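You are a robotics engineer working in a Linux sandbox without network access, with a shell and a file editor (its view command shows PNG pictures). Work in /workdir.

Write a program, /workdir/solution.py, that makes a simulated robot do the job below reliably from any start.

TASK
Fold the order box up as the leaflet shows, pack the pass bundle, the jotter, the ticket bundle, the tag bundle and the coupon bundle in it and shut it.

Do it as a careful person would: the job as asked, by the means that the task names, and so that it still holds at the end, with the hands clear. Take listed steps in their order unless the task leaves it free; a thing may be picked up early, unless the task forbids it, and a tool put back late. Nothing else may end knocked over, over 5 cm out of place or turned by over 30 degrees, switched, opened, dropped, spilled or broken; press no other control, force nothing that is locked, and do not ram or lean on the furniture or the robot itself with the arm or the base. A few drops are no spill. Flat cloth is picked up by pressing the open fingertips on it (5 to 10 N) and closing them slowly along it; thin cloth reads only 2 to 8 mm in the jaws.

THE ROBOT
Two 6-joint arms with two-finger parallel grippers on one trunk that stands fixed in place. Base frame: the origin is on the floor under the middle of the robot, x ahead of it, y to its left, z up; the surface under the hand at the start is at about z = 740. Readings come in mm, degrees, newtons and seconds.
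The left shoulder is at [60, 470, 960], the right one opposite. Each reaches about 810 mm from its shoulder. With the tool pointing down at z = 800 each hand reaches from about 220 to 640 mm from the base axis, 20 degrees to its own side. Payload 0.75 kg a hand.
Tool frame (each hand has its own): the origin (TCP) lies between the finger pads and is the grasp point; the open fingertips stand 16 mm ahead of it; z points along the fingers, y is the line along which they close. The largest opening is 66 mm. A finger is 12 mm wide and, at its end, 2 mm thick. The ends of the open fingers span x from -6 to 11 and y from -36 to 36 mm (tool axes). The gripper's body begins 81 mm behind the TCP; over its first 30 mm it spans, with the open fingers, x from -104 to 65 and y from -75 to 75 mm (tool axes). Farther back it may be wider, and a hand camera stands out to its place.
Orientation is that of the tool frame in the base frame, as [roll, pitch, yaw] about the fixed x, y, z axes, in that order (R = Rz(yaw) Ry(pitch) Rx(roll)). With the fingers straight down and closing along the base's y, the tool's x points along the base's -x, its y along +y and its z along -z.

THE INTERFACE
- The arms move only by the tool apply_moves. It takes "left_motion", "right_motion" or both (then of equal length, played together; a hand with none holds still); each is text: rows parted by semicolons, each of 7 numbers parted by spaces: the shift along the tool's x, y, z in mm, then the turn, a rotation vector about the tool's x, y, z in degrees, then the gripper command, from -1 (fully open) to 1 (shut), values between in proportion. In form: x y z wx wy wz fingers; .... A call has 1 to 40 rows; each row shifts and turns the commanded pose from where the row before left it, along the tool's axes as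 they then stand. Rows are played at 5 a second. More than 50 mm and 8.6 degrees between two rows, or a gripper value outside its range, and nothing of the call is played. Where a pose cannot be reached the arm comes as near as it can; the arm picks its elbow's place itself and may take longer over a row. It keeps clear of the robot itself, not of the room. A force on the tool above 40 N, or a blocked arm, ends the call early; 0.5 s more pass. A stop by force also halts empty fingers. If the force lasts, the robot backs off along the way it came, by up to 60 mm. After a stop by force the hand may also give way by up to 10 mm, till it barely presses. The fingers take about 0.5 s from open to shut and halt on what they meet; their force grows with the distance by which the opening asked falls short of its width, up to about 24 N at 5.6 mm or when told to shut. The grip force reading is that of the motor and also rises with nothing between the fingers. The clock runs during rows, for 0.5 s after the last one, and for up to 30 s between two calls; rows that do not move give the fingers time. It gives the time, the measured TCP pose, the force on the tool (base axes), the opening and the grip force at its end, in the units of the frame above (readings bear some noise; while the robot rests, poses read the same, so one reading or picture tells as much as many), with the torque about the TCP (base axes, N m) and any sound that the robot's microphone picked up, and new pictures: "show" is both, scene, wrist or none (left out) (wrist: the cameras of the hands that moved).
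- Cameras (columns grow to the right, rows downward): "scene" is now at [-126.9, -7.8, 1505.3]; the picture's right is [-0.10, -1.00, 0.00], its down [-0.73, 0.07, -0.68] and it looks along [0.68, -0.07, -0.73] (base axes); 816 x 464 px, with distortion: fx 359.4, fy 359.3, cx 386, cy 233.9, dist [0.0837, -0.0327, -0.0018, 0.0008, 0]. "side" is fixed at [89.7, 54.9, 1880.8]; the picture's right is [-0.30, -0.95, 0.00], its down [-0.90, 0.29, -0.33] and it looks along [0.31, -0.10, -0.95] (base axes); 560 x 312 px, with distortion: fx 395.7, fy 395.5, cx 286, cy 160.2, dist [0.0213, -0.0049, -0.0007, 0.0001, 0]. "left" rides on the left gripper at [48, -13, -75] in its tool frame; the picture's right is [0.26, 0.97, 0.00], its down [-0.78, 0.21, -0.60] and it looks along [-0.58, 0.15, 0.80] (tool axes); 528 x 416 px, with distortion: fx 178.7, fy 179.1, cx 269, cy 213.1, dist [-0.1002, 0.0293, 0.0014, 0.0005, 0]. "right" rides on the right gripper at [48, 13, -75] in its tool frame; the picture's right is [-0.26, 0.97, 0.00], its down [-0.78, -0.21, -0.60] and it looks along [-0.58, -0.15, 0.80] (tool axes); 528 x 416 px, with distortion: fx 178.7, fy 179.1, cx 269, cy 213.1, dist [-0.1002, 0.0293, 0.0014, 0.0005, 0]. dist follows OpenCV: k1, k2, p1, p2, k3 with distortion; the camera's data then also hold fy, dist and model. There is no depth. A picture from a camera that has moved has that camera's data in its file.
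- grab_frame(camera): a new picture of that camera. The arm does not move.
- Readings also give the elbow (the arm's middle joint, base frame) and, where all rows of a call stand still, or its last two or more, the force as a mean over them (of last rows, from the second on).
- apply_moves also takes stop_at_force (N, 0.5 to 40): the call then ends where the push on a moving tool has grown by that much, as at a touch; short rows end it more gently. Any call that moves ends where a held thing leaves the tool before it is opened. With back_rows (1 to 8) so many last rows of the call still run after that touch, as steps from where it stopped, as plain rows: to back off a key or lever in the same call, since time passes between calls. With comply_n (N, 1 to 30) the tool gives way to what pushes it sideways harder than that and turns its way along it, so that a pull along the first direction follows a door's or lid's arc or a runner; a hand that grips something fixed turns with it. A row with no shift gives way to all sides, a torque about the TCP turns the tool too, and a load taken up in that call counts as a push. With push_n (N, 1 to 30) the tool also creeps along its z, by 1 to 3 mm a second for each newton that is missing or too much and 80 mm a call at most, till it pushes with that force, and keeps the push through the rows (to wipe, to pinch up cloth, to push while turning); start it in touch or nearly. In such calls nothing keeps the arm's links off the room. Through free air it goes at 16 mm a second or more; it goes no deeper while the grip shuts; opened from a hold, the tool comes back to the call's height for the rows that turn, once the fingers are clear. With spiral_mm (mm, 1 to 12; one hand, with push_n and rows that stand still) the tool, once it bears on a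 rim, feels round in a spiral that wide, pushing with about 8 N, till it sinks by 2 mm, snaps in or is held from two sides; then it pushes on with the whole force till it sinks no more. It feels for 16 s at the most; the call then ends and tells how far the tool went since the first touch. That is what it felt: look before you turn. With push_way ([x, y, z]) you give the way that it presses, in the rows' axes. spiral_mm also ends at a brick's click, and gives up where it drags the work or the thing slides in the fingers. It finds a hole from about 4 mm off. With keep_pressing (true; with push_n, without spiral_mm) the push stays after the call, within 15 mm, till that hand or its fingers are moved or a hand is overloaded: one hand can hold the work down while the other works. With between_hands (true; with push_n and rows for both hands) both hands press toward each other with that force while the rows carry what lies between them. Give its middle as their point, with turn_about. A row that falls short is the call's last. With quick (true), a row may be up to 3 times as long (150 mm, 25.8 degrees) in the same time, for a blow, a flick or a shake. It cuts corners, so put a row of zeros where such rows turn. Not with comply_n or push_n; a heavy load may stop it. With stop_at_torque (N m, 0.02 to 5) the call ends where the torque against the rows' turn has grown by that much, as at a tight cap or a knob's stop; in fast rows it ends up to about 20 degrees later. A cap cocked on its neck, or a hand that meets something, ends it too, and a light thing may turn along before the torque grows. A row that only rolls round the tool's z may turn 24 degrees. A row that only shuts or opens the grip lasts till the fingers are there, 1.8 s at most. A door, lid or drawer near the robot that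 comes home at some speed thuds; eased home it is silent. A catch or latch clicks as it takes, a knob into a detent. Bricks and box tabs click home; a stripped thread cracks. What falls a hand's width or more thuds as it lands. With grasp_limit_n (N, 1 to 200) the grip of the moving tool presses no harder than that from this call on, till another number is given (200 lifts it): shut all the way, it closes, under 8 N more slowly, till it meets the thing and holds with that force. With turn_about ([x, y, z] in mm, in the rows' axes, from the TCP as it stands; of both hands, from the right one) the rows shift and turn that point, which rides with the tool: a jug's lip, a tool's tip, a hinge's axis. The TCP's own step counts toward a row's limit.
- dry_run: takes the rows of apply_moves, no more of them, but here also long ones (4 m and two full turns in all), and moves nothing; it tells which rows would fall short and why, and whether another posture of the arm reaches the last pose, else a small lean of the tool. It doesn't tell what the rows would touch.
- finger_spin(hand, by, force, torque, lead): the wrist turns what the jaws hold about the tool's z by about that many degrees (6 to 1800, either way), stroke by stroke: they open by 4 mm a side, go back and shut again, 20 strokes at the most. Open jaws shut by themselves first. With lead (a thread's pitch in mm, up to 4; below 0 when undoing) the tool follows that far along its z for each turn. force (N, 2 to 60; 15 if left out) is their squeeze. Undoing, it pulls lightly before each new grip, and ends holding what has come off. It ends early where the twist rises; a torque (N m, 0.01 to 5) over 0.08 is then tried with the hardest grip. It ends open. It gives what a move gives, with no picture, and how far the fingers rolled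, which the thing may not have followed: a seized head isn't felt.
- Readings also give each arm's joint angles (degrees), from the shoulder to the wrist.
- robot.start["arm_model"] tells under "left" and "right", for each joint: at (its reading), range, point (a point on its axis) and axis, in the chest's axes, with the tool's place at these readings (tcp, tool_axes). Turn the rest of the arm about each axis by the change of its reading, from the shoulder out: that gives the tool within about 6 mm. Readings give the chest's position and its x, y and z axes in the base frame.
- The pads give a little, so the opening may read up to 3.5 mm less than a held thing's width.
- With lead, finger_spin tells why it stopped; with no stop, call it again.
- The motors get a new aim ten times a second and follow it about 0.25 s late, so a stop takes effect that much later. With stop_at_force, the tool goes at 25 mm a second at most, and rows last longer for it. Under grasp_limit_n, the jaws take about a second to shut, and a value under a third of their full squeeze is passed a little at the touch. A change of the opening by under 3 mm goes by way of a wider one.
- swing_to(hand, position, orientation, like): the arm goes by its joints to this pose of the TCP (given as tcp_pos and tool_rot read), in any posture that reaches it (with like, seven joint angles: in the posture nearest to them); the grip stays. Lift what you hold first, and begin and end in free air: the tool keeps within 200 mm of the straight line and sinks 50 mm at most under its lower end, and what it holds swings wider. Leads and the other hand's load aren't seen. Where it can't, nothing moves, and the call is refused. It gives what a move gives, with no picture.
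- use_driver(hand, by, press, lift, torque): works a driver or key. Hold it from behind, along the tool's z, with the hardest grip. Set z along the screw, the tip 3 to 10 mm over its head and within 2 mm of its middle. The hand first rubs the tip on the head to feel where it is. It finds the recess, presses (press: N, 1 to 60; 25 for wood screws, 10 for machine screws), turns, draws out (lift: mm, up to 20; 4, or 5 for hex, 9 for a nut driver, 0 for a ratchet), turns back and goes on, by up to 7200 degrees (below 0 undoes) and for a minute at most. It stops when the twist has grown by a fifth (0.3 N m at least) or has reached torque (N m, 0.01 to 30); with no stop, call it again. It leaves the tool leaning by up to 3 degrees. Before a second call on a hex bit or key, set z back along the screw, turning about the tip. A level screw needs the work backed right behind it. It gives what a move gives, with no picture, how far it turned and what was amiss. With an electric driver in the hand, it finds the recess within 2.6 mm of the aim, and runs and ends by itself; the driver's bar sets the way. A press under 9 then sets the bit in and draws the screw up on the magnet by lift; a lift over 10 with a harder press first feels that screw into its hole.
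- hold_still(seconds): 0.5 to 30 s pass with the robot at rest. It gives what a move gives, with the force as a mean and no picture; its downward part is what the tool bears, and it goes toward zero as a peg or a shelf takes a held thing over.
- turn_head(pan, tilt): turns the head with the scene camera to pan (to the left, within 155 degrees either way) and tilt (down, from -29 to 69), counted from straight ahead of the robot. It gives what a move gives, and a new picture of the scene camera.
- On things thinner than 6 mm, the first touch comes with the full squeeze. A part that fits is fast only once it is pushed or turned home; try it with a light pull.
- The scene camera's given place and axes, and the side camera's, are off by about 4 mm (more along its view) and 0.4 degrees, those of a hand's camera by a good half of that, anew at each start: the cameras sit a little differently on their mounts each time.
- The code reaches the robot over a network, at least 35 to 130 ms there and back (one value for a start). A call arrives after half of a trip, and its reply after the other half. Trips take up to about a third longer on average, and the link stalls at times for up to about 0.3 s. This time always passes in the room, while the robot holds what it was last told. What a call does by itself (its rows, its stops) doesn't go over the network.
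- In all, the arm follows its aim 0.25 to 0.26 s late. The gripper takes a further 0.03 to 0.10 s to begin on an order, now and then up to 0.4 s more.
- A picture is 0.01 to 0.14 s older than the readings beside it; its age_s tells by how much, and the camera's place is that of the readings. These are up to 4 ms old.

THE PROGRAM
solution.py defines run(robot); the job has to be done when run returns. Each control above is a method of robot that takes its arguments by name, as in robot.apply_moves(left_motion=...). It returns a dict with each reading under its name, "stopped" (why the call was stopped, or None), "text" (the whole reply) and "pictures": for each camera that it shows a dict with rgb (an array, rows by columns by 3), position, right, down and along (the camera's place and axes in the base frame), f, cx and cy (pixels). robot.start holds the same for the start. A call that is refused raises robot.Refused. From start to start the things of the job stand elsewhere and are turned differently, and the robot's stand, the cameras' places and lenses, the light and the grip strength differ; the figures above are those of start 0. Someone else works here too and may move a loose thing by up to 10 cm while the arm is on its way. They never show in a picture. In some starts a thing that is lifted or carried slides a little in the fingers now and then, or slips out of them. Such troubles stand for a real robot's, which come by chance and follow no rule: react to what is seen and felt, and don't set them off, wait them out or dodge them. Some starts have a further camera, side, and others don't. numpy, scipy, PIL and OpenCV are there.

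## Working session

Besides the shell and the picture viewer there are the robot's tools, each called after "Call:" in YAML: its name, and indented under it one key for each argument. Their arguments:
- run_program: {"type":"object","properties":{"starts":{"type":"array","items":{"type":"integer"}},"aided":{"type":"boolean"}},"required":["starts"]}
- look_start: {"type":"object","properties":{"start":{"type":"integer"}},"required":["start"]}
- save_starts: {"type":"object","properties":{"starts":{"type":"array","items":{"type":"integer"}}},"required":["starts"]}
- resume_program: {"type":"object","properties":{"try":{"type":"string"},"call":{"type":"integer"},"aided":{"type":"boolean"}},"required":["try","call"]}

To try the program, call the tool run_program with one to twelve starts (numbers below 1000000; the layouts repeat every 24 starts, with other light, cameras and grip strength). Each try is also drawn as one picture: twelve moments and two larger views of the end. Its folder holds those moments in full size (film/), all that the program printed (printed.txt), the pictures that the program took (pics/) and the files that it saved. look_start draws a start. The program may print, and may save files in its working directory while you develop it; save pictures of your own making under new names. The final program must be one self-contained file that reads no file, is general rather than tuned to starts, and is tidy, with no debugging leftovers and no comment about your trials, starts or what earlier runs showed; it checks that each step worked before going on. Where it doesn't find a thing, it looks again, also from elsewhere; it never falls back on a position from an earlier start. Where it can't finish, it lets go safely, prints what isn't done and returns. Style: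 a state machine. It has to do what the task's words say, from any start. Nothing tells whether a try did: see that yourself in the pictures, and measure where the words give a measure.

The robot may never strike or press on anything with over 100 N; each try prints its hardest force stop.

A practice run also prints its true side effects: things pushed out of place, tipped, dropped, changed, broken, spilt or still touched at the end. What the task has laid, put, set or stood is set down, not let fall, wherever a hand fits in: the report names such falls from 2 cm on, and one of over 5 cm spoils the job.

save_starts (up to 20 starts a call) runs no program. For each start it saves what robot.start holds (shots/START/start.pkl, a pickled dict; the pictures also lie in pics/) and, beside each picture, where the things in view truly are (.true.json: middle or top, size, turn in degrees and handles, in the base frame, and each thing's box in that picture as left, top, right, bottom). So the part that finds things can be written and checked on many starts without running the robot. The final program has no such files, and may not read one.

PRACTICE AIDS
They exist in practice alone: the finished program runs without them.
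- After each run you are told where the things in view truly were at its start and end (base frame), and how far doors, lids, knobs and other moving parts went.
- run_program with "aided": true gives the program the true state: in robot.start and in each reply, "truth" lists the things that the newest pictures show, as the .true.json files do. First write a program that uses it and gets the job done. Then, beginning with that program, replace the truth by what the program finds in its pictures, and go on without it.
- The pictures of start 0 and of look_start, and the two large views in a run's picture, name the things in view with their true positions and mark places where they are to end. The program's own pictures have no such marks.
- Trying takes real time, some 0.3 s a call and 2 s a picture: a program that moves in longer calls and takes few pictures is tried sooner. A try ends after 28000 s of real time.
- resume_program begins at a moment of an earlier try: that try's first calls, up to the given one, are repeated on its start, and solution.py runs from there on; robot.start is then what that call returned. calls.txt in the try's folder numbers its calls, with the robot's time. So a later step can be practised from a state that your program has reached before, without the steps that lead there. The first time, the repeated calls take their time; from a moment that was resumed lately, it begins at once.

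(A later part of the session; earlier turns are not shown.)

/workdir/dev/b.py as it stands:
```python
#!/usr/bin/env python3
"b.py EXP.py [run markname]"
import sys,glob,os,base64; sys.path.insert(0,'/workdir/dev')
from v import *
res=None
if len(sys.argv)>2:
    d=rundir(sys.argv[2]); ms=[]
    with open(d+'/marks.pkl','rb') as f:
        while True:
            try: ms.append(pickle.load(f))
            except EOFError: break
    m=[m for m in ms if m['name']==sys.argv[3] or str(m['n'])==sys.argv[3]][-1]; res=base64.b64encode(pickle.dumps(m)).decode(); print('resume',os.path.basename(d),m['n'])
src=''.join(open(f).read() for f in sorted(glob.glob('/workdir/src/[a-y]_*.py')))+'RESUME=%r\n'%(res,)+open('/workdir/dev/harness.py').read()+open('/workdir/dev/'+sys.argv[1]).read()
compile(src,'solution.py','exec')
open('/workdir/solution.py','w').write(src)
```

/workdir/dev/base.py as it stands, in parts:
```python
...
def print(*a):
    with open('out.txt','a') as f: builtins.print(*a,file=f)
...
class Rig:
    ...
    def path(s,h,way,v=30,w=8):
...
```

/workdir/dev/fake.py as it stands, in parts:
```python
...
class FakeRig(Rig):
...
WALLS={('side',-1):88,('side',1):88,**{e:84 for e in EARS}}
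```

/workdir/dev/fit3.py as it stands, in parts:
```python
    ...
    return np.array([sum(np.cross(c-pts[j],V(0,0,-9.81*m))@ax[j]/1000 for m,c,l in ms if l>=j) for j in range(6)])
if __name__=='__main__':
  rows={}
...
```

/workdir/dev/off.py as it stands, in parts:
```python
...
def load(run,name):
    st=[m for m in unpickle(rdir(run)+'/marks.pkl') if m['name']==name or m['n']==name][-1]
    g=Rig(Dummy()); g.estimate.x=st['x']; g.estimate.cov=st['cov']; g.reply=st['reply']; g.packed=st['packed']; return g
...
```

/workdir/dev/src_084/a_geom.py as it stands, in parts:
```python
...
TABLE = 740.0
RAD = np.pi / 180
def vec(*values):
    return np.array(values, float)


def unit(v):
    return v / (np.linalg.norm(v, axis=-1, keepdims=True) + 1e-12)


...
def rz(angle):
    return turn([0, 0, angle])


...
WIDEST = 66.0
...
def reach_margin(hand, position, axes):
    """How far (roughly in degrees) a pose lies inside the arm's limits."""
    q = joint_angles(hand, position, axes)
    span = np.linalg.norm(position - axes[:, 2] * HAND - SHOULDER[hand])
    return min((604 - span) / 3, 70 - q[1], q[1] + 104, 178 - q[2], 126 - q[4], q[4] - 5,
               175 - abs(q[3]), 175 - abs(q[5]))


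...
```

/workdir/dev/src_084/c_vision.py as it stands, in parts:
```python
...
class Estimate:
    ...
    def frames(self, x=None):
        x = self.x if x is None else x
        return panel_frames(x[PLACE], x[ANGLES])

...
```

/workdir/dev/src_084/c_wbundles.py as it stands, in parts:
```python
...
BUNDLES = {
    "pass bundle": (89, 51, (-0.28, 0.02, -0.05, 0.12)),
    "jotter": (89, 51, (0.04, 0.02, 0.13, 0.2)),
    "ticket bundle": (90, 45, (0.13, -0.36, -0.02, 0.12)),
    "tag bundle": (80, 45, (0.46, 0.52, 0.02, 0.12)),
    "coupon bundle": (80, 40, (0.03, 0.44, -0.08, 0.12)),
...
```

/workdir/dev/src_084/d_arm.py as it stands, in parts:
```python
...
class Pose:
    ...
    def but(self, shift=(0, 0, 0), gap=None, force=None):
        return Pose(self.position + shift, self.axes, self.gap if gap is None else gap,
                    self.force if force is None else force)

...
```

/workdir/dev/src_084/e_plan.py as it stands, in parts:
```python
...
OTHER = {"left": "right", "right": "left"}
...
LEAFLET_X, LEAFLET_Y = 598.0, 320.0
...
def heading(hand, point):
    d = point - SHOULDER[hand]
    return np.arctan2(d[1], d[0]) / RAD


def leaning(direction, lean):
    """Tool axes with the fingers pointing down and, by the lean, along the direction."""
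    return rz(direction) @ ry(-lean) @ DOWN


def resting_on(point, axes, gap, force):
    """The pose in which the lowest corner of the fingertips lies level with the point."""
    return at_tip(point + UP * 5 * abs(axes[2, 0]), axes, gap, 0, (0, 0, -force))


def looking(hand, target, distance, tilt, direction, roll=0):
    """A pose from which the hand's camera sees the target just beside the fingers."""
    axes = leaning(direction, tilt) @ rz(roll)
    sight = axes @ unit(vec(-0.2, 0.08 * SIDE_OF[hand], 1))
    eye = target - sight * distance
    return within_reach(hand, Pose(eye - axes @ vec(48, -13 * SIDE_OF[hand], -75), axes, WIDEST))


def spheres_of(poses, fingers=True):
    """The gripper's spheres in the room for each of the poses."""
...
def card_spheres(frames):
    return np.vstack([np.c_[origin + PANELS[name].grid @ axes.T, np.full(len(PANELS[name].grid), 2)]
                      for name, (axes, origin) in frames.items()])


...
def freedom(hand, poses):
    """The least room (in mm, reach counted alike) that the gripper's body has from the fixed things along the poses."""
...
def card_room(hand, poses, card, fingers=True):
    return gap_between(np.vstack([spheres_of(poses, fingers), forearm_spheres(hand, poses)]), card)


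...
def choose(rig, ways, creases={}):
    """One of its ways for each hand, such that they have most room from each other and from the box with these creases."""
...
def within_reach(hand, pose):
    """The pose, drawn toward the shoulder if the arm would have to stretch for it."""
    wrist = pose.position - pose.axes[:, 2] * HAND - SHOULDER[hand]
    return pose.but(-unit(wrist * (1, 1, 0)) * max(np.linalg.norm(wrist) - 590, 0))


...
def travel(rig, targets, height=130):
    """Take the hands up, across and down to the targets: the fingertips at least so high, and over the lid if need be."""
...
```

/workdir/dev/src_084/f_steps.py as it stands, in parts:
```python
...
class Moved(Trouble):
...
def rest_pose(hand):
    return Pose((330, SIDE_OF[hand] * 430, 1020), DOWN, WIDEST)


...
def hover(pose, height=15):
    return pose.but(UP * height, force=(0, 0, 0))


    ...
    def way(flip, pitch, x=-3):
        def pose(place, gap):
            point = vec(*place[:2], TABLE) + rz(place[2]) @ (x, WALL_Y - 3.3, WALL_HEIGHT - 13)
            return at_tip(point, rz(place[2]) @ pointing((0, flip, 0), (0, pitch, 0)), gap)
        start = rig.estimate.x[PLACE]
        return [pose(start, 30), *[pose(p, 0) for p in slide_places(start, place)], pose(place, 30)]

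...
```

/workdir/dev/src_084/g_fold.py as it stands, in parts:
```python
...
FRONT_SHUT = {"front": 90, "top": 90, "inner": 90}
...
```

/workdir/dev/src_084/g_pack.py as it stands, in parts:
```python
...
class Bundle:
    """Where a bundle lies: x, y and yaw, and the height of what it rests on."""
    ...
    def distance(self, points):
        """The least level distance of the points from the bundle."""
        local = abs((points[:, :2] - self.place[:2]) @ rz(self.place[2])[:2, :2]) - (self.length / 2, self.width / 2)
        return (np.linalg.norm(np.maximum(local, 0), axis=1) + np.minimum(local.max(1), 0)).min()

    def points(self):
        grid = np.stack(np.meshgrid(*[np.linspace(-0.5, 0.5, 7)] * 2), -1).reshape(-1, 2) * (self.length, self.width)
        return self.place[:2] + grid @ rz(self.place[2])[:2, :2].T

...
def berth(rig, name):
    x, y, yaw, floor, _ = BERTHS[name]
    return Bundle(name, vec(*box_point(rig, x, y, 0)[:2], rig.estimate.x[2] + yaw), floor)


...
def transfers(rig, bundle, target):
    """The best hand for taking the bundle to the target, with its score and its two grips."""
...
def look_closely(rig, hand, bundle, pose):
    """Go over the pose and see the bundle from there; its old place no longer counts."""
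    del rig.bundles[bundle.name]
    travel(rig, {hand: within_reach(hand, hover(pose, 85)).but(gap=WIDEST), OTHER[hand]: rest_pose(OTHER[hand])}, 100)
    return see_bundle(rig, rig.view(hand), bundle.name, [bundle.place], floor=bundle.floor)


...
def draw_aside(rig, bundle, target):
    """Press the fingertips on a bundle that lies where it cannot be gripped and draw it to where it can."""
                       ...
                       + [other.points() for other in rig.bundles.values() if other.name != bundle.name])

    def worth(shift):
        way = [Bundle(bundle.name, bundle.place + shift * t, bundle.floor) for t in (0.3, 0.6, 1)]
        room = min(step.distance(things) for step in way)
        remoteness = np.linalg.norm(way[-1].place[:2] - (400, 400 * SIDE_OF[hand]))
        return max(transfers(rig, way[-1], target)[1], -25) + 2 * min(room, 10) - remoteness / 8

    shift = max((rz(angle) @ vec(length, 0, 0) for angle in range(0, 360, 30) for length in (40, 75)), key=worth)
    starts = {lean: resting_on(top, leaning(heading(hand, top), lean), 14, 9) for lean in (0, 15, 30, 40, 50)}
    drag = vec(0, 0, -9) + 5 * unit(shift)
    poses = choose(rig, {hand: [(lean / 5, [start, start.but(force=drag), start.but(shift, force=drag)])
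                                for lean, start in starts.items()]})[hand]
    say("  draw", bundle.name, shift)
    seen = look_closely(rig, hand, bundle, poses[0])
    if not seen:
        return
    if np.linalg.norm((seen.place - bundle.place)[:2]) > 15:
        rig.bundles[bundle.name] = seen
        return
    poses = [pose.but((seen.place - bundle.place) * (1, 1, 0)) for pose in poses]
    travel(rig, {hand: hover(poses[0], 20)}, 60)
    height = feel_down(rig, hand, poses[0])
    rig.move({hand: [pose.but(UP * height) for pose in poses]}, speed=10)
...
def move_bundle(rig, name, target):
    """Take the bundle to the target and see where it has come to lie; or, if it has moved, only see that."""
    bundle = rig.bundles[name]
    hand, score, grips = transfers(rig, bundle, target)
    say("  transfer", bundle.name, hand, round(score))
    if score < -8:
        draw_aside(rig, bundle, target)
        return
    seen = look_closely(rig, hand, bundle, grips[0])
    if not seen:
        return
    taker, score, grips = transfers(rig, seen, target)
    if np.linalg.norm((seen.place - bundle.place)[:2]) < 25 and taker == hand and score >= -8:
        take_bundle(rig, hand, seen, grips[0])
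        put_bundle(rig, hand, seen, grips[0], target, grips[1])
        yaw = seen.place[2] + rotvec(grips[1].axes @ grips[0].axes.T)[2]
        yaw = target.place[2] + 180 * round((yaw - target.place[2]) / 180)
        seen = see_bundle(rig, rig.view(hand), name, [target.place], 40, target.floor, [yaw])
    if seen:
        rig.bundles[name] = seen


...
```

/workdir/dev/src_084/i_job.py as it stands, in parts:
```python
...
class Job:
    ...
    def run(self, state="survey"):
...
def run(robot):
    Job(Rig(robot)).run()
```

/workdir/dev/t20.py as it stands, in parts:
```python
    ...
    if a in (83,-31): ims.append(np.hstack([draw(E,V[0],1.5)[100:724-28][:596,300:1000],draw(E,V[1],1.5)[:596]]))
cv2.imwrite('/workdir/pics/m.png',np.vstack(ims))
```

View /workdir/pics/leaflets.png

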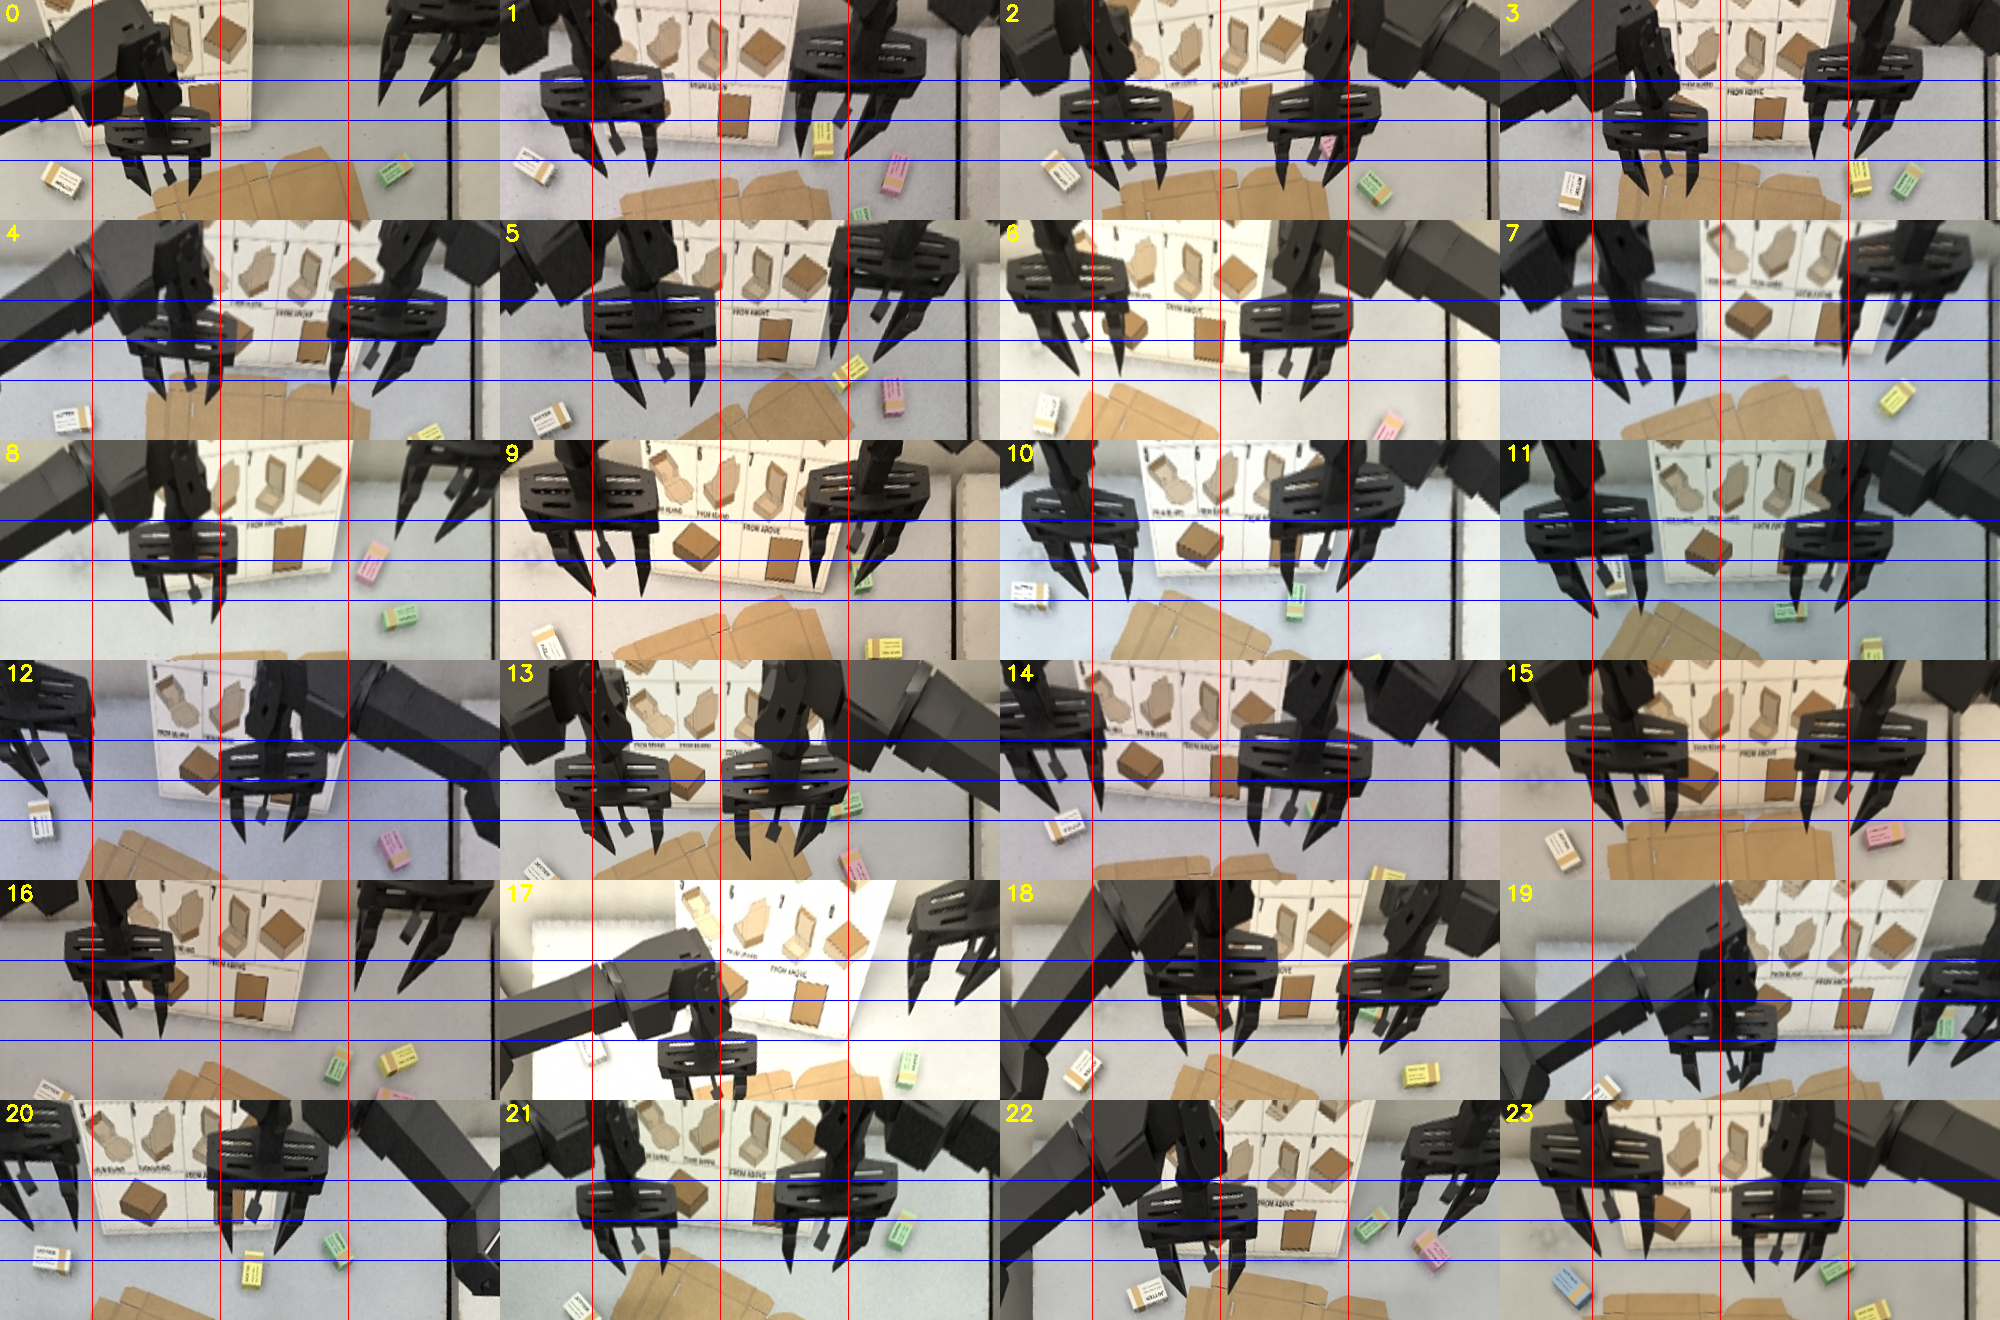

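```bash
cd /workdir && nproc && cat > dev/t25.py <<'EOF'
exec(open('/workdir/dev/fake.py').read())
say=lambda *a:None
BOX={**WALLS,**FRONT_SHUT,'back':34,'lid':10,'flap':55,('wing',-1):88,('wing',1):88}
g=FakeRig((355,0,85),BOX)
b=Bundle('ticket bundle',vec(692,-328,-58)); g.bundles={b.name:b}
t=berth(g,b.name)
print(transfers(g,b,t)[:2])
hand='right'; top=vec(*b.place[:2],TABLE+16)
for lean in (0,15,30,40,50,60):
  for sw in (0,-30,30):
    p=resting_on(top,leaning(heading(hand,top)+sw,lean),14,9)
    x,y,z,r=spheres_of([p],fingers=False).T
    leaflet = np.maximum((LEAFLET_X + 0.55 * (z - TABLE) - x) * 0.87, abs(y) - LEAFLET_Y) - r
    print(lean,sw,round(freedom(hand,[p])),'leaflet',round(leaflet.min()),'table',round((z-TABLE-r).min()),'reach',round(reach_margin(hand,p.position,p.axes),1),'card',round(card_room(hand,[p],card_spheres(g.estimate.frames()),False)))
EOF
python3 dev/t25.py
```

```text
2
('left', -99)
0 0 -149 leaflet -43 table 77 reach -15.6 card 149
0 -30 -148 leaflet -64 table 77 reach -15.5 card 167
0 30 -148 leaflet -81 table 77 reach -15.5 card 151
15 0 -33 leaflet -33 table 76 reach 2.8 card 145
15 -30 -41 leaflet -41 table 76 reach -2.1 card 146
15 30 -56 leaflet -56 table 76 reach -2.1 card 165
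30 0 -24 leaflet -24 table 66 reach 16.1 card 146
30 -30 -29 leaflet -29 table 66 reach 12.4 card 130
30 30 -28 leaflet -28 table 66 reach 12.4 card 182
40 0 -15 leaflet -15 table 50 reach 8.6 card 150
40 -30 -23 leaflet -23 table 50 reach 15.4 card 124
40 30 -10 leaflet -10 table 50 reach 15.4 card 194
50 0 -64 leaflet -11 table 33 reach -5.0 card 154
50 -30 -20 leaflet -20 table 33 reach 15.9 card 121
50 30 9 leaflet 9 table 33 reach 15.9 card 204
60 0 -64 leaflet -10 table 14 reach -5.0 card 158
60 -30 -18 leaflet -18 table 14 reach 14.5 card 120
60 30 14 leaflet 24 table 14 reach 14.5 card 213
```

```bash
cd /workdir && cat > dev/t26.py <<'EOF'
exec(open('/workdir/dev/fake.py').read())
import json,time
say=lambda *a:None
BOX={**WALLS,**FRONT_SHUT,'back':34,'lid':10,'flap':55,('wing',-1):88,('wing',1):88}
def layout(s):
    d=json.load(open(f'/workdir/shots/{s}/pics/000_scene.true.json'))
    L=d if isinstance(d,list) else d.get('things',d)
    return {t['name']:t for t in L if t['name'] in BUNDLES}
if len(sys.argv)==1:
    print(layout(0)['jotter'])
    for n in BUNDLES:
        P=np.array([layout(s)[n]['middle'][:2] for s in range(24)]); print(n,P.min(0),P.max(0))
EOF
python3 dev/t26.py
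python3 - <<'EOF'
import glob,re
# displaced bundles in earlier logs: compare first seen truth offsets
import subprocess
print(subprocess.run("grep -l TROUBLE /workdir/runs/0[5-8]*/out.txt | wc -l; grep -h 'TROUBLE\|  draw' /workdir/runs/0[6-8]*/out.txt | sed -E 's/TROUBLE [0-9]+//' | cut -c1-110 | sort | uniq -c | sort -rn | head -40",shell=True,capture_output=True,text=True).stdout)
EOF
```

```text
{'name': 'jotter', 'centre': [547.0, 389.0, 748.0], 'size': [89.0, 51.0, 16.0], 'yaw': 61.0, 'tilt': 0, 'foot_top_z': [740.0, 756.0], 'box': [193, 243, 236, 270]}
39
     17    inspect the box is not to be seen as it should be
     12    work the left hand has no room
      9    work the fingers do not hold the ear
      3   draw coupon bundle [-75.   0.   0.]
      3    work stopped in row 6 (left hand): the force on the tool passed its limit at 40 N (the readings are from af
      3    inspect stopped in row 2 (left hand): the force on the tool passed its limit at 40 N (the readings are from
      2   draw ticket bundle [ 65.  -37.5   0. ]
      2   draw jotter [-65.   37.5   0. ]
      2    work stopped in row 9 (left hand): the force on the tool passed its limit at 58 N (the readings are from af
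      2    slide the box has been moved
      2    clear the fingers did not close on the ticket bundle
      2    clear the fingers did not close on the jotter
      2    clear the fingers did not close on the coupon bundle
      1   draw ticket bundle [34.6 20.   0. ]
      1   draw coupon bundle [-65.  -37.5   0. ]
      1    work the inner fingertip slid onto the inner wall
      1    work the fingers do not hold the lid's rim
      1    work the fingers did not close on the tag bundle
      1    work the fingers did not close on the pass bundle
      1    work the fingers did not close on the jotter
      1    work the fingers did not close on the coupon bundle
      1    work stopped in row 9 (left hand): the held thing left the tool; the commanded pose is now the measured one
      1    work stopped in row 9 (left hand): the force on the tool passed its limit at 54 N (the readings are from af
      1    work stopped in row 9 (left hand): the force on the tool passed its limit at 51 N (the readings are from af
      1    work stopped in row 9 (left hand): the force on the tool passed its limit at 48 N (the readings are from af
      1    work stopped in row 8 (right hand): the held thing left the tool; the commanded pose is now the measured on
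      1    work stopped in row 8 (left hand): the held thing left the tool; the commanded pose is now the measured one
      1    work stopped in row 6 (left hand): the arm was blocked; the commanded pose is now the measured one
      1    work stopped in row 3 (right hand): the force on the tool passed its limit at 43 N (the readings are from a
      1    work stopped in row 3 (left hand): the force on the tool passed its limit at 42 N (the readings are from af
      1    work stopped in row 12 (right hand): the held thing left the tool; the commanded pose is now the measured o
      1    work stopped in row 11 (left hand): the held thing left the tool; the commanded pose is now the measured on
      1    work stopped in row 10 (left hand): the force on the tool passed its limit at 52 N (the readings are from a
      1    work stopped in row 1 (left hand): the force on the tool passed its limit at 40 N (the readings are from af
      1    work a pose is out of the left hand's reach
      1    inspect stopped in row 3 (left hand): the arm was blocked (hand on something outside); the commanded pose i
      1    clear the fingers did not close on the tag bundle
      1    clear the fingers did not close on the pass bundle
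      1    clear stopped in row 4 (right hand): the force on the tool passed its limit at 40 N (the readings are from 
      1    clear stopped in row 3 (right hand): the force on the tool passed its limit at 46 N (the readings are from 
Traceback (most recent call last):
  File "/workdir/dev/t26.py", line 12, in <module>
    P=np.array([layout(s)[n]['middle'][:2] for s in range(24)]); print(n,P.min(0),P.max(0))
                ~~~~~~~~~~~~^^^^^^^^^^
KeyError: 'middle'
<stdin>:4: SyntaxWarning: invalid escape sequence '\|'
```

```bash
cd /workdir && cat > dev/t26.py <<'EOF'
exec(open('/workdir/dev/fake.py').read())
import json,time
say=lambda *a:None
_print=print
BOX={**WALLS,**FRONT_SHUT,'back':34,'lid':10,'flap':55,('wing',-1):88,('wing',1):88}
def layout(s):
    d=json.load(open(f'/workdir/shots/{s}/pics/000_scene.true.json'))
    L=d if isinstance(d,list) else d.get('things',d)
    return {t['name']:vec(*t['centre'][:2],t['yaw']) for t in L if t['name'] in BUNDLES}
def trial(name,places):
    g=FakeRig((355,0,85),BOX); order=list(BUNDLES)
    g.bundles={n:(berth(g,n) if order.index(n)<order.index(name) else Bundle(n,places[n])) for n in order}
    log=[]
    global look_closely,feel_down
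    look_closely=lambda rig,hand,bundle,pose:bundle
    feel_down=lambda *a:0
    for k in range(5):
        b=g.bundles[name]; t=berth(g,name)
        hand,score,grips=transfers(g,b,t)
        if score>=-8: return 'ok',log
        moves=[]
        old=g.move
        def move(ways,**o): moves.append(ways); old(ways,**o)
        g.move=move
        try: draw_aside(g,b,t)
        except Trouble as e: return 'FAIL '+str(e),log
        g.move=old
        ps=list(moves[-2].values())[0]; sh=(ps[-1].position-ps[0].position)*(1,1,0)
        log.append((sh[:2].round().tolist(),round(np.arccos(-ps[0].axes[2,2])/RAD)))
        g.bundles[name]=Bundle(name,b.place+sh)
    return 'FAIL loop',log
if __name__=='__main__':
    rng=np.random.default_rng(int(sys.argv[1])); n=0; t0=time.time(); res=Counter()
    while n<int(sys.argv[2]):
        s=rng.integers(24); P=layout(s); name=list(BUNDLES)[rng.integers(5)]
        P[name]=P[name]+rz(rng.uniform(0,360))@vec(rng.uniform(40,100),0,0)+vec(0,0,rng.uniform(-20,20))
        b=Bundle(name,P[name]); pts=b.points()
        if min(b.distance(Bundle(o,P[o]).points()) for o in P if o!=name)<10: continue
        if ((pts[:,0]>640)&(abs(pts[:,1])<230)).any() or pts[:,0].min()<190: continue
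        if b.distance(card_spheres(FakeRig((355,0,85),BOX).estimate.frames())[:,:2])<25: continue
        n+=1
        r,log=trial(name,P); res[r+('' if not log else ' drawn')]+=1
        if r!='ok' or log: print(s,name,P[name],r,log,flush=True)
    print(res,round(time.time()-t0))
EOF
(timeout 550 python3 dev/t26.py 1 120 > /tmp/a1.txt 2>&1 &  timeout 550 python3 dev/t26.py 2 120 > /tmp/a2.txt 2>&1; wait); cat /tmp/a1.txt /tmp/a2.txt | cut -c1-200
```

```text
9 coupon bundle [ 634.5 -291.1   16.6] ok [([-65.0, -38.0], 30)]
20 coupon bundle [ 653.8 -306.1 -148.7] ok [([-75.0, 0.0], 30)]
18 coupon bundle [ 675.4 -322.6 -128.1] FAIL the right hand has no room []
5 coupon bundle [ 241.4 -406.5  107.2] ok [([75.0, 0.0], 0)]
0 ticket bundle [ 236.4 -324.3   90.4] ok [([65.0, 38.0], 0)]
13 coupon bundle [ 673.2 -289.7  122.5] FAIL the right hand has no room []
23 coupon bundle [ 627.3 -277.3  -58.6] ok [([-65.0, -38.0], 30)]
Counter({'ok': 113, 'ok drawn': 5, 'FAIL the right hand has no room': 2}) 55
17 ticket bundle [ 223.3 -669.1  -89.7] ok [([65.0, 38.0], 0)]
5 tag bundle [ 704.2 -289.9  131.6] FAIL the right hand has no room []
11 jotter [ 646.7  323.9 -158.3] ok [([-65.0, 38.0], 30)]
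8 ticket bundle [ 761.1 -388.3  -16.5] FAIL the right hand has no room []
9 coupon bundle [ 638.8 -287.8    7.9] ok [([-75.0, 0.0], 30)]
14 coupon bundle [ 685.3 -282.4  118.4] FAIL the right hand has no room []
18 coupon bundle [ 711.1 -453.8 -113.3] ok [([-75.0, 0.0], 30)]
13 coupon bundle [ 671.1 -337.9  120.9] FAIL the right hand has no room []
15 tag bundle [ 221.3 -459.    77.8] ok [([65.0, 38.0], 0)]
22 coupon bundle [ 692.7 -427.8  -62.2] ok [([-75.0, 0.0], 30)]
Counter({'ok': 110, 'ok drawn': 6, 'FAIL the right hand has no room': 4}) 63
```

```bash
cd /workdir && python3 - <<'EOF'
p='src/g_pack.py'
s=open(p).read()
def sub(a,b):
    global s
    assert s.count(a)==1,a
    s=s.replace(a,b)
sub('''    """Go over the pose and see the bundle from there; its old place no longer counts."""
    del rig.bundles[bundle.name]
    travel(rig, {hand: within_reach(hand, hover(pose, 85)).but(gap=WIDEST), OTHER[hand]: rest_pose(OTHER[hand])}, 100)
''','''    """Go to the pose and see the bundle from there; its old place no longer counts."""
    del rig.bundles[bundle.name]
    travel(rig, {hand: within_reach(hand, pose).but(gap=WIDEST), OTHER[hand]: rest_pose(OTHER[hand])}, 100)
''')
sub('''    shift = max((rz(angle) @ vec(length, 0, 0) for angle in range(0, 360, 30) for length in (40, 75)), key=worth)
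    starts = {lean: resting_on(top, leaning(heading(hand, top), lean), 14, 9) for lean in (0, 15, 30, 40, 50)}
    drag = vec(0, 0, -9) + 5 * unit(shift)
    poses = choose(rig, {hand: [(lean / 5, [start, start.but(force=drag), start.but(shift, force=drag)])
                                for lean, start in starts.items()]})[hand]
    say("  draw", bundle.name, shift)
    seen = look_closely(rig, hand, bundle, poses[0])
''','''    def way(lean, swivel):
        start = resting_on(top, leaning(heading(hand, top) + swivel, lean), 14, 9)
        drag = start.force + 5 * unit(shift)
        return [start, start.but(force=drag), start.but(shift, force=drag)]

    shift = max((rz(angle) @ vec(length, 0, 0) for angle in range(0, 360, 30) for length in (40, 75)), key=worth)
    poses = choose(rig, {hand: [(lean / 10 + abs(swivel) / 20, way(lean, swivel))
                                for lean in (0, 15, 30, 40, 50, 57) for swivel in (0, 20, -20, 35, -35, 50, -50)]})[hand]
    say("  draw", bundle.name, shift)
    seen = look_closely(rig, hand, bundle, looking(hand, top, 220, 20, heading(hand, top)))
''')
sub("seen = look_closely(rig, hand, bundle, grips[0])","seen = look_closely(rig, hand, bundle, hover(grips[0], 85))")
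open(p,'w').write(s)
s=open('dev/t26.py').read()
s=s.replace("        n+=1\n","        if len(sys.argv)>3 and 260<P[name][0]<640: continue\n        n+=1\n")
open('dev/t26.py','w').write(s)
EOF
(timeout 550 python3 dev/t26.py 1 45 far > /tmp/a1.txt 2>&1 &  timeout 550 python3 dev/t26.py 2 45 far > /tmp/a2.txt 2>&1; wait); cat /tmp/a1.txt /tmp/a2.txt | cut -c1-200
```

```text
20 coupon bundle [ 653.8 -306.1 -148.7] ok [([-75.0, 0.0], 57)]
18 coupon bundle [ 675.4 -322.6 -128.1] ok [([-75.0, 0.0], 57)]
5 coupon bundle [ 241.4 -406.5  107.2] ok [([75.0, 0.0], 0)]
0 ticket bundle [ 236.4 -324.3   90.4] ok [([65.0, 38.0], 0)]
13 coupon bundle [ 673.2 -289.7  122.5] ok [([-75.0, 0.0], 57)]
18 coupon bundle [ 740.7 -425.9 -104. ] ok [([-75.0, 0.0], 40)]
18 coupon bundle [ 734.  -405.1 -101.8] ok [([-75.0, 0.0], 40)]
11 jotter [ 666.   319.5 -162.2] ok [([-65.0, 38.0], 57)]
21 coupon bundle [ 741.4 -485.3  -30.3] ok [([-75.0, 0.0], 40)]
18 coupon bundle [ 752.6 -437.5 -117.7] ok [([-75.0, 0.0], 50)]
22 coupon bundle [ 732.6 -423.   -47.7] ok [([-75.0, 0.0], 30)]
17 ticket bundle [ 219.2 -691.5  -93.3] ok [([65.0, 38.0], 0)]
15 tag bundle [ 225.6 -422.4   85.1] ok [([75.0, 0.0], 0)]
8 ticket bundle [ 710.2 -401.4  -19.7] ok [([-65.0, -38.0], 30)]
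8 ticket bundle [ 642.1 -356.8  -25.2] ok [([-75.0, 0.0], 40)]
9 coupon bundle [ 683.7 -323.1   22.3] ok [([-65.0, -38.0], 57)]
10 ticket bundle [ 242.1 -348.6  -86.6] ok [([65.0, -38.0], 0)]
18 coupon bundle [ 726.4 -340.  -100.2] ok [([-65.0, -38.0], 57)]
Counter({'ok': 27, 'ok drawn': 18}) 78
17 ticket bundle [ 223.3 -669.1  -89.7] ok [([65.0, 38.0], 0)]
5 tag bundle [ 704.2 -289.9  131.6] FAIL the right hand has no room []
11 jotter [ 646.7  323.9 -158.3] ok [([-65.0, 38.0], 40)]
8 ticket bundle [ 761.1 -388.3  -16.5] ok [([-65.0, -38.0], 57)]
14 coupon bundle [ 685.3 -282.4  118.4] FAIL the right hand has no room []
18 coupon bundle [ 711.1 -453.8 -113.3] ok [([-75.0, 0.0], 30)]
13 coupon bundle [ 671.1 -337.9  120.9] ok [([-65.0, -38.0], 50)]
15 tag bundle [ 221.3 -459.    77.8] ok [([65.0, 38.0], 0)]
22 coupon bundle [ 692.7 -427.8  -62.2] ok [([-75.0, 0.0], 30)]
18 coupon bundle [ 760.7 -416.8 -109.6] ok [([-75.0, 0.0], 57)]
22 coupon bundle [ 703.6 -422.2  -48.2] ok [([-75.0, 0.0], 30)]
7 ticket bundle [ 218.4 -353.4  -94.8] ok [([75.0, 0.0], 0)]
9 coupon bundle [ 666.5 -292.9   19.2] ok [([-75.0, 0.0], 57)]
14 pass bundle [229.1 356.1 101.5] ok [([75.0, 0.0], 0)]
4 pass bundle [250.9 482.5 -96.3] ok [([65.0, -38.0], 0)]
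9 coupon bundle [ 669.5 -285.5   17.6] ok [([-75.0, 0.0], 57)]
5 tag bundle [ 667.1 -315.4  144.6] ok [([-75.0, 0.0], 57)]
11 jotter [ 723.8  298.8 -155.9] ok [([-75.0, 0.0], 57), ([-65.0, 38.0], 40)]
2 ticket bundle [ 653.6 -345.2  -64.5] ok [([-38.0, -65.0], 40)]
18 coupon bundle [ 720.5 -325.2  -92.7] ok [([-65.0, -38.0], 57)]
Counter({'ok': 25, 'ok drawn': 18, 'FAIL the right hand has no room': 2}) 87
```

```bash
cd /workdir && python3 dev/b.py full.py && cat dev/full.py | head -20
```

```text
def experiment(g,st):
    job=Job(g)
    if st: job.stages=job.stages[(['cal']+[s.title for s in STAGES]).index(st['name']):]; job.calibrated=True
    job.stages=job.stages[:COUNT]
    job.run('decide' if st else 'survey')
COUNT=99
```

Call:
run_program:
  starts: [98,91,93]
  aided: true

```text
start 98: the program ran to its end; ended at 993 s after 504 calls; force stops 0; side effects: none; picture: runs/085_start98/film.png
truly, at the start (base frame, mm): order box middle [410.0, 80.0, 741.0], turned -172.0 degrees; pass bundle middle [373.0, 376.0, 748.0], turned -28.0 degrees; order box inside top [411.0, 78.0, 743.0], turned -172.0 degrees; jotter middle [561.0, 384.0, 748.0], turned 42.0 degrees; ticket bundle middle [626.0, -300.0, 748.0], turned -62.0 degrees; tag bundle middle [333.0, -444.0, 748.0], turned 96.0 degrees; coupon bundle middle [509.0, -385.0, 748.0], turned -135.0 degrees; order box right side middle [289.0, 63.0, 741.0], turned to 0.0 degrees (shut 90.0, open 0.0); order box right front ear middle [273.0, 180.0, 741.0], turned to -0.0 degrees (shut 90.0, open 0.0); order box front wall middle [394.0, 196.0, 741.0], turned to -0.0 degrees (shut 90.0, open 0.0); order box wall top middle [390.0, 225.0, 741.0], turned to -0.0 degrees (shut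 90.0, open 0.0); order box lid flap middle [457.0, -253.0, 741.0], turned to 0.0 degrees (shut 90.0, open 0.0); order box right back ear middle [306.0, -52.0, 741.0], turned to 0.0 degrees (shut 90.0, open 0.0); order box right lid wing middle [332.0, -166.0, 741.0], turned to 0.0 degrees (shut 90.0, open 0.0); order box back wall middle [427.0, -36.0, 741.0], turned to -0.0 degrees (shut 90.0, open 0.0); order box inner wall middle [386.0, 253.0, 741.0], turned to -0.0 degrees (shut 90.0, open 0.0)
truly, at the end (base frame, mm): order box middle [413.0, 15.0, 741.0], turned -173.0 degrees; pass bundle middle [451.0, 40.0, 751.0], turned -84.0 degrees; order box inside top [413.0, 13.0, 743.0], turned -173.0 degrees; jotter middle [450.0, 38.0, 767.0], turned -84.0 degrees; ticket bundle middle [368.0, 29.0, 751.0], turned -83.0 degrees; tag bundle middle [368.0, 32.0, 767.0], turned 97.0 degrees; coupon bundle middle [417.0, -44.0, 751.0], turned -171.0 degrees; order box wall top middle [402.0, 102.0, 792.0], turned to 94.9 degrees (shut 90.0, open 0.0); order box front wall middle [402.0, 106.0, 767.0], turned to 89.5 degrees (shut 90.0, open 0.0); order box right front ear middle [336.0, 94.0, 767.0], turned to 89.6 degrees (shut 90.0, open 0.0); order box inner wall middle [403.0, 99.0, 767.0], turned to 84.3 degrees (shut 90.0, open 0.0); order box right back ear middle [356.0, -82.0, 767.0], turned to 89.5 degrees (shut 90.0, open 0.0); order box lid flap middle [403.0, 94.0, 765.0], turned to 85.2 degrees (shut 90.0, open 0.0); order box left front ear middle [469.0, 111.0, 767.0], turned to 89.6 degrees (shut 90.0, open 0.0); order box back wall middle [424.0, -77.0, 767.0], turned to 87.6 degrees (shut 90.0, open 0.0)
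truly, parts that move: order box right side turns from 90 (shut) to 0 (open) degrees: 0 at the start, 0 to 158.8 on the way, 89.8 at the end; order box right front ear turns from 90 (shut) to 0 (open) degrees: -0 at the start, -64.8 to 144.5 on the way, 89.6 at the end; order box front wall turns from 90 (shut) to 0 (open) degrees: -0 at the start, -0.2 to 90.6 on the way, 89.5 at the end; order box wall top turns from 90 (shut) to 0 (open) degrees: -0 at the start, -0 to 120.9 on the way, 94.9 at the end; order box lid flap turns from 90 (shut) to 0 (open) degrees: 0 at the start, -36.6 to 101.5 on the way, 85.2 at the end; order box right back ear turns from 90 (shut) to 0 (open) degrees: 0 at the start, -66.7 to 138.6 on the way, 89.5 at the end; order box right lid wing turns from 90 (shut) to 0 (open) degrees: 0 at the start, -0.1 to 149.8 on the way, 88 at the end; order box back wall turns from 90 (shut) to 0 (open) degrees: -0 at the start, -0.6 to 90.5 on the way, 87.6 at the end

start 91: the program ran to its end; ended at 1087 s after 567 calls; force stops 0; side effects: none; picture: runs/085_start91/film.png
truly, at the start (base frame, mm): order box middle [332.0, -69.0, 741.0], turned -165.0 degrees; pass bundle middle [293.0, 215.0, 748.0], turned -59.0 degrees; order box inside top [333.0, -70.0, 743.0], turned -165.0 degrees; jotter middle [452.0, 295.0, 748.0], turned -46.0 degrees; ticket bundle middle [253.0, -507.0, 748.0], turned -122.0 degrees; tag bundle middle [392.0, -508.0, 748.0], turned 20.0 degrees; coupon bundle middle [636.0, -550.0, 748.0], turned -2.0 degrees; order box lid flap middle [421.0, -393.0, 741.0], turned to 0.0 degrees (shut 90.0, open 0.0); order box right lid wing middle [286.0, -322.0, 741.0], turned to 0.0 degrees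 (shut 90.0, open 0.0); order box lid middle [393.0, -290.0, 741.0], turned to 0.0 degrees (shut 90.0, open 0.0); order box left lid wing middle [502.0, -263.0, 741.0], turned to 0.0 degrees (shut 90.0, open 0.0); order box front wall middle [301.0, 45.0, 741.0], turned to -0.0 degrees (shut 90.0, open 0.0); order box wall top middle [294.0, 72.0, 741.0], turned to -0.0 degrees (shut 90.0, open 0.0); order box inner wall middle [286.0, 100.0, 741.0], turned to -0.0 degrees (shut 90.0, open 0.0); order box right front ear middle [184.0, 13.0, 741.0], turned to -0.0 degrees (shut 90.0, open 0.0); order box right side middle [214.0, -101.0, 741.0], turned to 0.0 degrees (shut 90.0, open 0.0)
truly, at the end (base frame, mm): order box middle [414.0, 10.0, 741.0], turned -174.0 degrees; pass bundle middle [451.0, 32.0, 751.0], turned -84.0 degrees; order box inside top [414.0, 8.0, 743.0], turned -174.0 degrees; jotter middle [452.0, 31.0, 767.0], turned -86.0 degrees; ticket bundle middle [370.0, 23.0, 751.0], turned 96.0 degrees; tag bundle middle [370.0, 23.0, 767.0], turned 96.0 degrees; coupon bundle middle [424.0, -53.0, 751.0], turned -174.0 degrees; small scale tare button middle [364.0, 765.0, 889.0], slid to -0.0 (shut 0.0, open 2.0); order box wall top middle [404.0, 98.0, 792.0], turned to 94.8 degrees (shut 90.0, open 0.0); order box front wall middle [403.0, 101.0, 767.0], turned to 89.5 degrees (shut 90.0, open 0.0); order box right front ear middle [337.0, 90.0, 767.0], turned to 89.6 degrees (shut 90.0, open 0.0); order box inner wall middle [404.0, 94.0, 767.0], turned to 84.4 degrees (shut 90.0, open 0.0); order box lid flap middle [405.0, 90.0, 765.0], turned to 85.2 degrees (shut 90.0, open 0.0); order box left front ear middle [471.0, 105.0, 767.0], turned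 to 89.6 degrees (shut 90.0, open 0.0); order box right back ear middle [356.0, -86.0, 767.0], turned to 89.5 degrees (shut 90.0, open 0.0); small scale middle [450.0, 820.0, 879.0], turned -90.0 degrees
truly, parts that move: order box lid flap turns from 90 (shut) to 0 (open) degrees: 0 at the start, -40.1 to 99.1 on the way, 85.2 at the end; order box right lid wing turns from 90 (shut) to 0 (open) degrees: 0 at the start, 0 to 150 on the way, 88 at the end; order box lid turns from 90 (shut) to 0 (open) degrees: 0 at the start, -0.2 to 94.5 on the way, 94.5 at the end; order box left lid wing turns from 90 (shut) to 0 (open) degrees: 0 at the start, 0 to 150 on the way, 88 at the end; order box front wall turns from 90 (shut) to 0 (open) degrees: -0 at the start, -0.2 to 90.6 on the way, 89.5 at the end; order box wall top turns from 90 (shut) to 0 (open) degrees: -0 at the start, -0.2 to 123.7 on the way, 94.8 at the end; order box inner wall turns from 90 (shut) to 0 (open) degrees: -0 at the start, -2.5 to 108.9 on the way, 84.4 at the end; order box right front ear turns from 90 (shut) to 0 (open) degrees: -0 at the start, -59.6 to 147.6 on the way, 89.6 at the end

start 93: the program ran to its end; ended at 1055 s after 564 calls; force stops 0; side effects: none; picture: runs/085_start93/film.png
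truly, at the start (base frame, mm): order box middle [432.0, 58.0, 741.0], turned 152.0 degrees; pass bundle middle [314.0, 324.0, 748.0], turned 22.0 degrees; order box inside top [431.0, 56.0, 743.0], turned 152.0 degrees; jotter middle [450.0, 337.0, 748.0], turned -138.0 degrees; ticket bundle middle [358.0, -450.0, 748.0], turned 172.0 degrees; tag bundle middle [282.0, -345.0, 748.0], turned -140.0 degrees; coupon bundle middle [652.0, -446.0, 748.0], turned -26.0 degrees; order box right side middle [324.0, 116.0, 741.0], turned to 0.0 degrees (shut 90.0, open 0.0); order box lid middle [323.0, -144.0, 741.0], turned to 0.0 degrees (shut 90.0, open 0.0); order box right back ear middle [269.0, 13.0, 741.0], turned to 0.0 degrees (shut 90.0, open 0.0); order box lid flap middle [272.0, -239.0, 741.0], turned to 0.0 degrees (shut 90.0, open 0.0); order box left lid wing middle [420.0, -200.0, 741.0], turned to 0.0 degrees (shut 90.0, open 0.0); order box right lid wing middle [223.0, -94.0, 741.0], turned to 0.0 degrees (shut 90.0, open 0.0); order box right front ear middle [380.0, 219.0, 741.0], turned to -0.0 degrees (shut 90.0, open 0.0); order box back wall middle [376.0, -46.0, 741.0], turned to -0.0 degrees (shut 90.0, open 0.0); order box front wall middle [488.0, 161.0, 741.0], turned to -0.0 degrees (shut 90.0, open 0.0)
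truly, at the end (base frame, mm): order box middle [410.0, 8.0, 741.0], turned -174.0 degrees; pass bundle middle [448.0, 31.0, 751.0], turned -85.0 degrees; order box inside top [410.0, 6.0, 743.0], turned -174.0 degrees; jotter middle [447.0, 29.0, 767.0], turned 98.0 degrees; ticket bundle middle [363.0, 21.0, 751.0], turned 97.0 degrees; tag bundle middle [364.0, 22.0, 767.0], turned 96.0 degrees; coupon bundle middle [412.0, -52.0, 751.0], turned 7.0 degrees; order box wall top middle [400.0, 96.0, 792.0], turned to 94.3 degrees (shut 90.0, open 0.0); order box front wall middle [400.0, 99.0, 767.0], turned to 89.5 degrees (shut 90.0, open 0.0); order box right front ear middle [333.0, 88.0, 767.0], turned to 89.6 degrees (shut 90.0, open 0.0); order box right back ear middle [351.0, -88.0, 767.0], turned to 89.5 degrees (shut 90.0, open 0.0); order box inner wall middle [400.0, 92.0, 767.0], turned to 84.9 degrees (shut 90.0, open 0.0); order box lid flap middle [401.0, 87.0, 766.0], turned to 85.5 degrees (shut 90.0, open 0.0); order box left front ear middle [467.0, 103.0, 767.0], turned to 89.6 degrees (shut 90.0, open 0.0); order box back wall middle [419.0, -84.0, 767.0], turned to 87.6 degrees (shut 90.0, open 0.0)
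truly, parts that move: order box right side turns from 90 (shut) to 0 (open) degrees: 0 at the start, 0 to 150.9 on the way, 89.7 at the end; order box lid turns from 90 (shut) to 0 (open) degrees: 0 at the start, -0.2 to 94.2 on the way, 94.2 at the end; order box right back ear turns from 90 (shut) to 0 (open) degrees: 0 at the start, -39.4 to 137.8 on the way, 89.5 at the end; order box lid flap turns from 90 (shut) to 0 (open) degrees: 0 at the start, -35.9 to 97.1 on the way, 85.5 at the end; order box left lid wing turns from 90 (shut) to 0 (open) degrees: 0 at the start, 0 to 150.9 on the way, 88 at the end; order box right lid wing turns from 90 (shut) to 0 (open) degrees: 0 at the start, 0 to 150.4 on the way, 88 at the end; order box right front ear turns from 90 (shut) to 0 (open) degrees: -0 at the start, -39 to 144.6 on the way, 89.6 at the end; order box back wall turns from 90 (shut) to 0 (open) degrees: -0 at the start, -0.1 to 90.5 on the way, 87.6 at the end
```

```bash
cd /workdir && grep -hE "TROUBLE|  draw|transfer|see ticket" runs/085_start98/out.txt | cut -c1-200; for s in 91 93; do echo == $s; grep -hE "TROUBLE|  draw" runs/085_start$s/out.txt | cut -c1-200; done; ls runs/084_start91/film runs/084_start91/pics | head -40; head -5 runs/084_start91/calls.txt; cat runs/084_start91/printed.txt
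```

```text
  see ticket bundle scene [ 622. -306.  -64.] 0.71 rival 0.16 [0.71, 0.17] off [ 3.4 -6.3] -2 z0 tilt 0
  transfer pass bundle left 11
  transfer jotter left 12
  transfer ticket bundle right -26
  draw ticket bundle [-75.   0.   0.]
  see ticket bundle right [ 622. -307.  -64.] 0.72 rival 0.24 [0.72, 0.16] off [ 4.3 -6.8] -2 z0 tilt 0
  see ticket bundle scene [ 546. -303.  -62.] 0.70 rival 0.14 [0.7, 0.2] off [ 2.1 -6.8] 0 z0 tilt 0
  transfer ticket bundle right 12
  see ticket bundle right [ 546. -304.  -62.] 0.66 rival 0.17 [0.66, 0.11] off [ 3.  -7.2] 0 z0 tilt 0
  see ticket bundle right [ 332.  -179.6  -27.1] 0.36 rival 0.05 [0.36, 0.0] off [-0.8 -5.4] -2 z29 tilt 0
  see ticket bundle right [331.8 -40.7  -5.6] 0.86 rival 0.28 [0.02, 0.86] off [-0.8 -3.8] -1 z3 tilt 0
  transfer tag bundle right 12
  transfer coupon bundle right 10
== 91
  TROUBLE 455 work the fingers did not close on the jotter
== 93
  TROUBLE 44 clear a finger came down on something beside the jotter
runs/084_start91/film:
00_0s.png
01_98s.png
02_252s.png
03_386s.png
04_454s.png
05_597s.png
06_643s.png
07_764s.png
08_843s.png
09_918s.png
10_1047s.png
11_1088s.png

runs/084_start91/pics:
000_left.json
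000_left.png
000_right.json
000_right.png
000_scene.json
000_scene.png
000_side.json
000_side.png
004_scene.json
004_scene.png
007_left.json
007_left.png
011_left.json
011_left.png
015_left.json
015_left.png
018_left.json
018_left.png
022_left.json
022_left.png
025_scene.json
025_scene.png
028_right.json
028_right.png
032_right.json
1 2.7 s swing_to
2 3.7 s swing_to
3 5.0 s apply_moves
4 5.1 s grab_frame
5 8.6 s apply_moves
```

```bash
cd /workdir && cat > dev/t27.py <<'EOF'
exec(open('/workdir/dev/fake.py').read())
import json,os
from PIL import Image
d=sys.argv[1]; x0,y0=float(sys.argv[2]),float(sys.argv[3])
T={int(l.split()[0]):l.split()[1] for l in open(d+'/calls.txt')}
tiles=[]
for f in sorted(glob.glob(d+'/pics/*_scene.png')):
    c=json.load(open(f[:-4]+'.json')); n=int(os.path.basename(f).split('_')[0])
    im=np.array(Image.open(f).convert('RGB'))
    R=np.array([c['right'],c['down'],c['along']]); l=R@(vec(x0,y0,748)-c['position'])
    fx=c.get('f',c.get('fx')); u,v=int(l[0]/l[2]*fx+c['cx']),int(l[1]/l[2]*fx+c['cy'])
    t=cv2.resize(im[v-30:v+30,u-40:u+40],None,fx=2,fy=2); cv2.putText(t,'%d %s'%(n,T.get(n,'')),(2,12),0,0.45,(255,255,0),1); tiles.append(t)
while len(tiles)%10: tiles.append(tiles[0]*0)
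Image.fromarray(np.vstack([np.hstack(tiles[i:i+10]) for i in range(0,len(tiles),10)])).save('/workdir/pics/m.png')
EOF
python3 dev/t27.py runs/084_start98 650 -310
```

```text
(no output)
```

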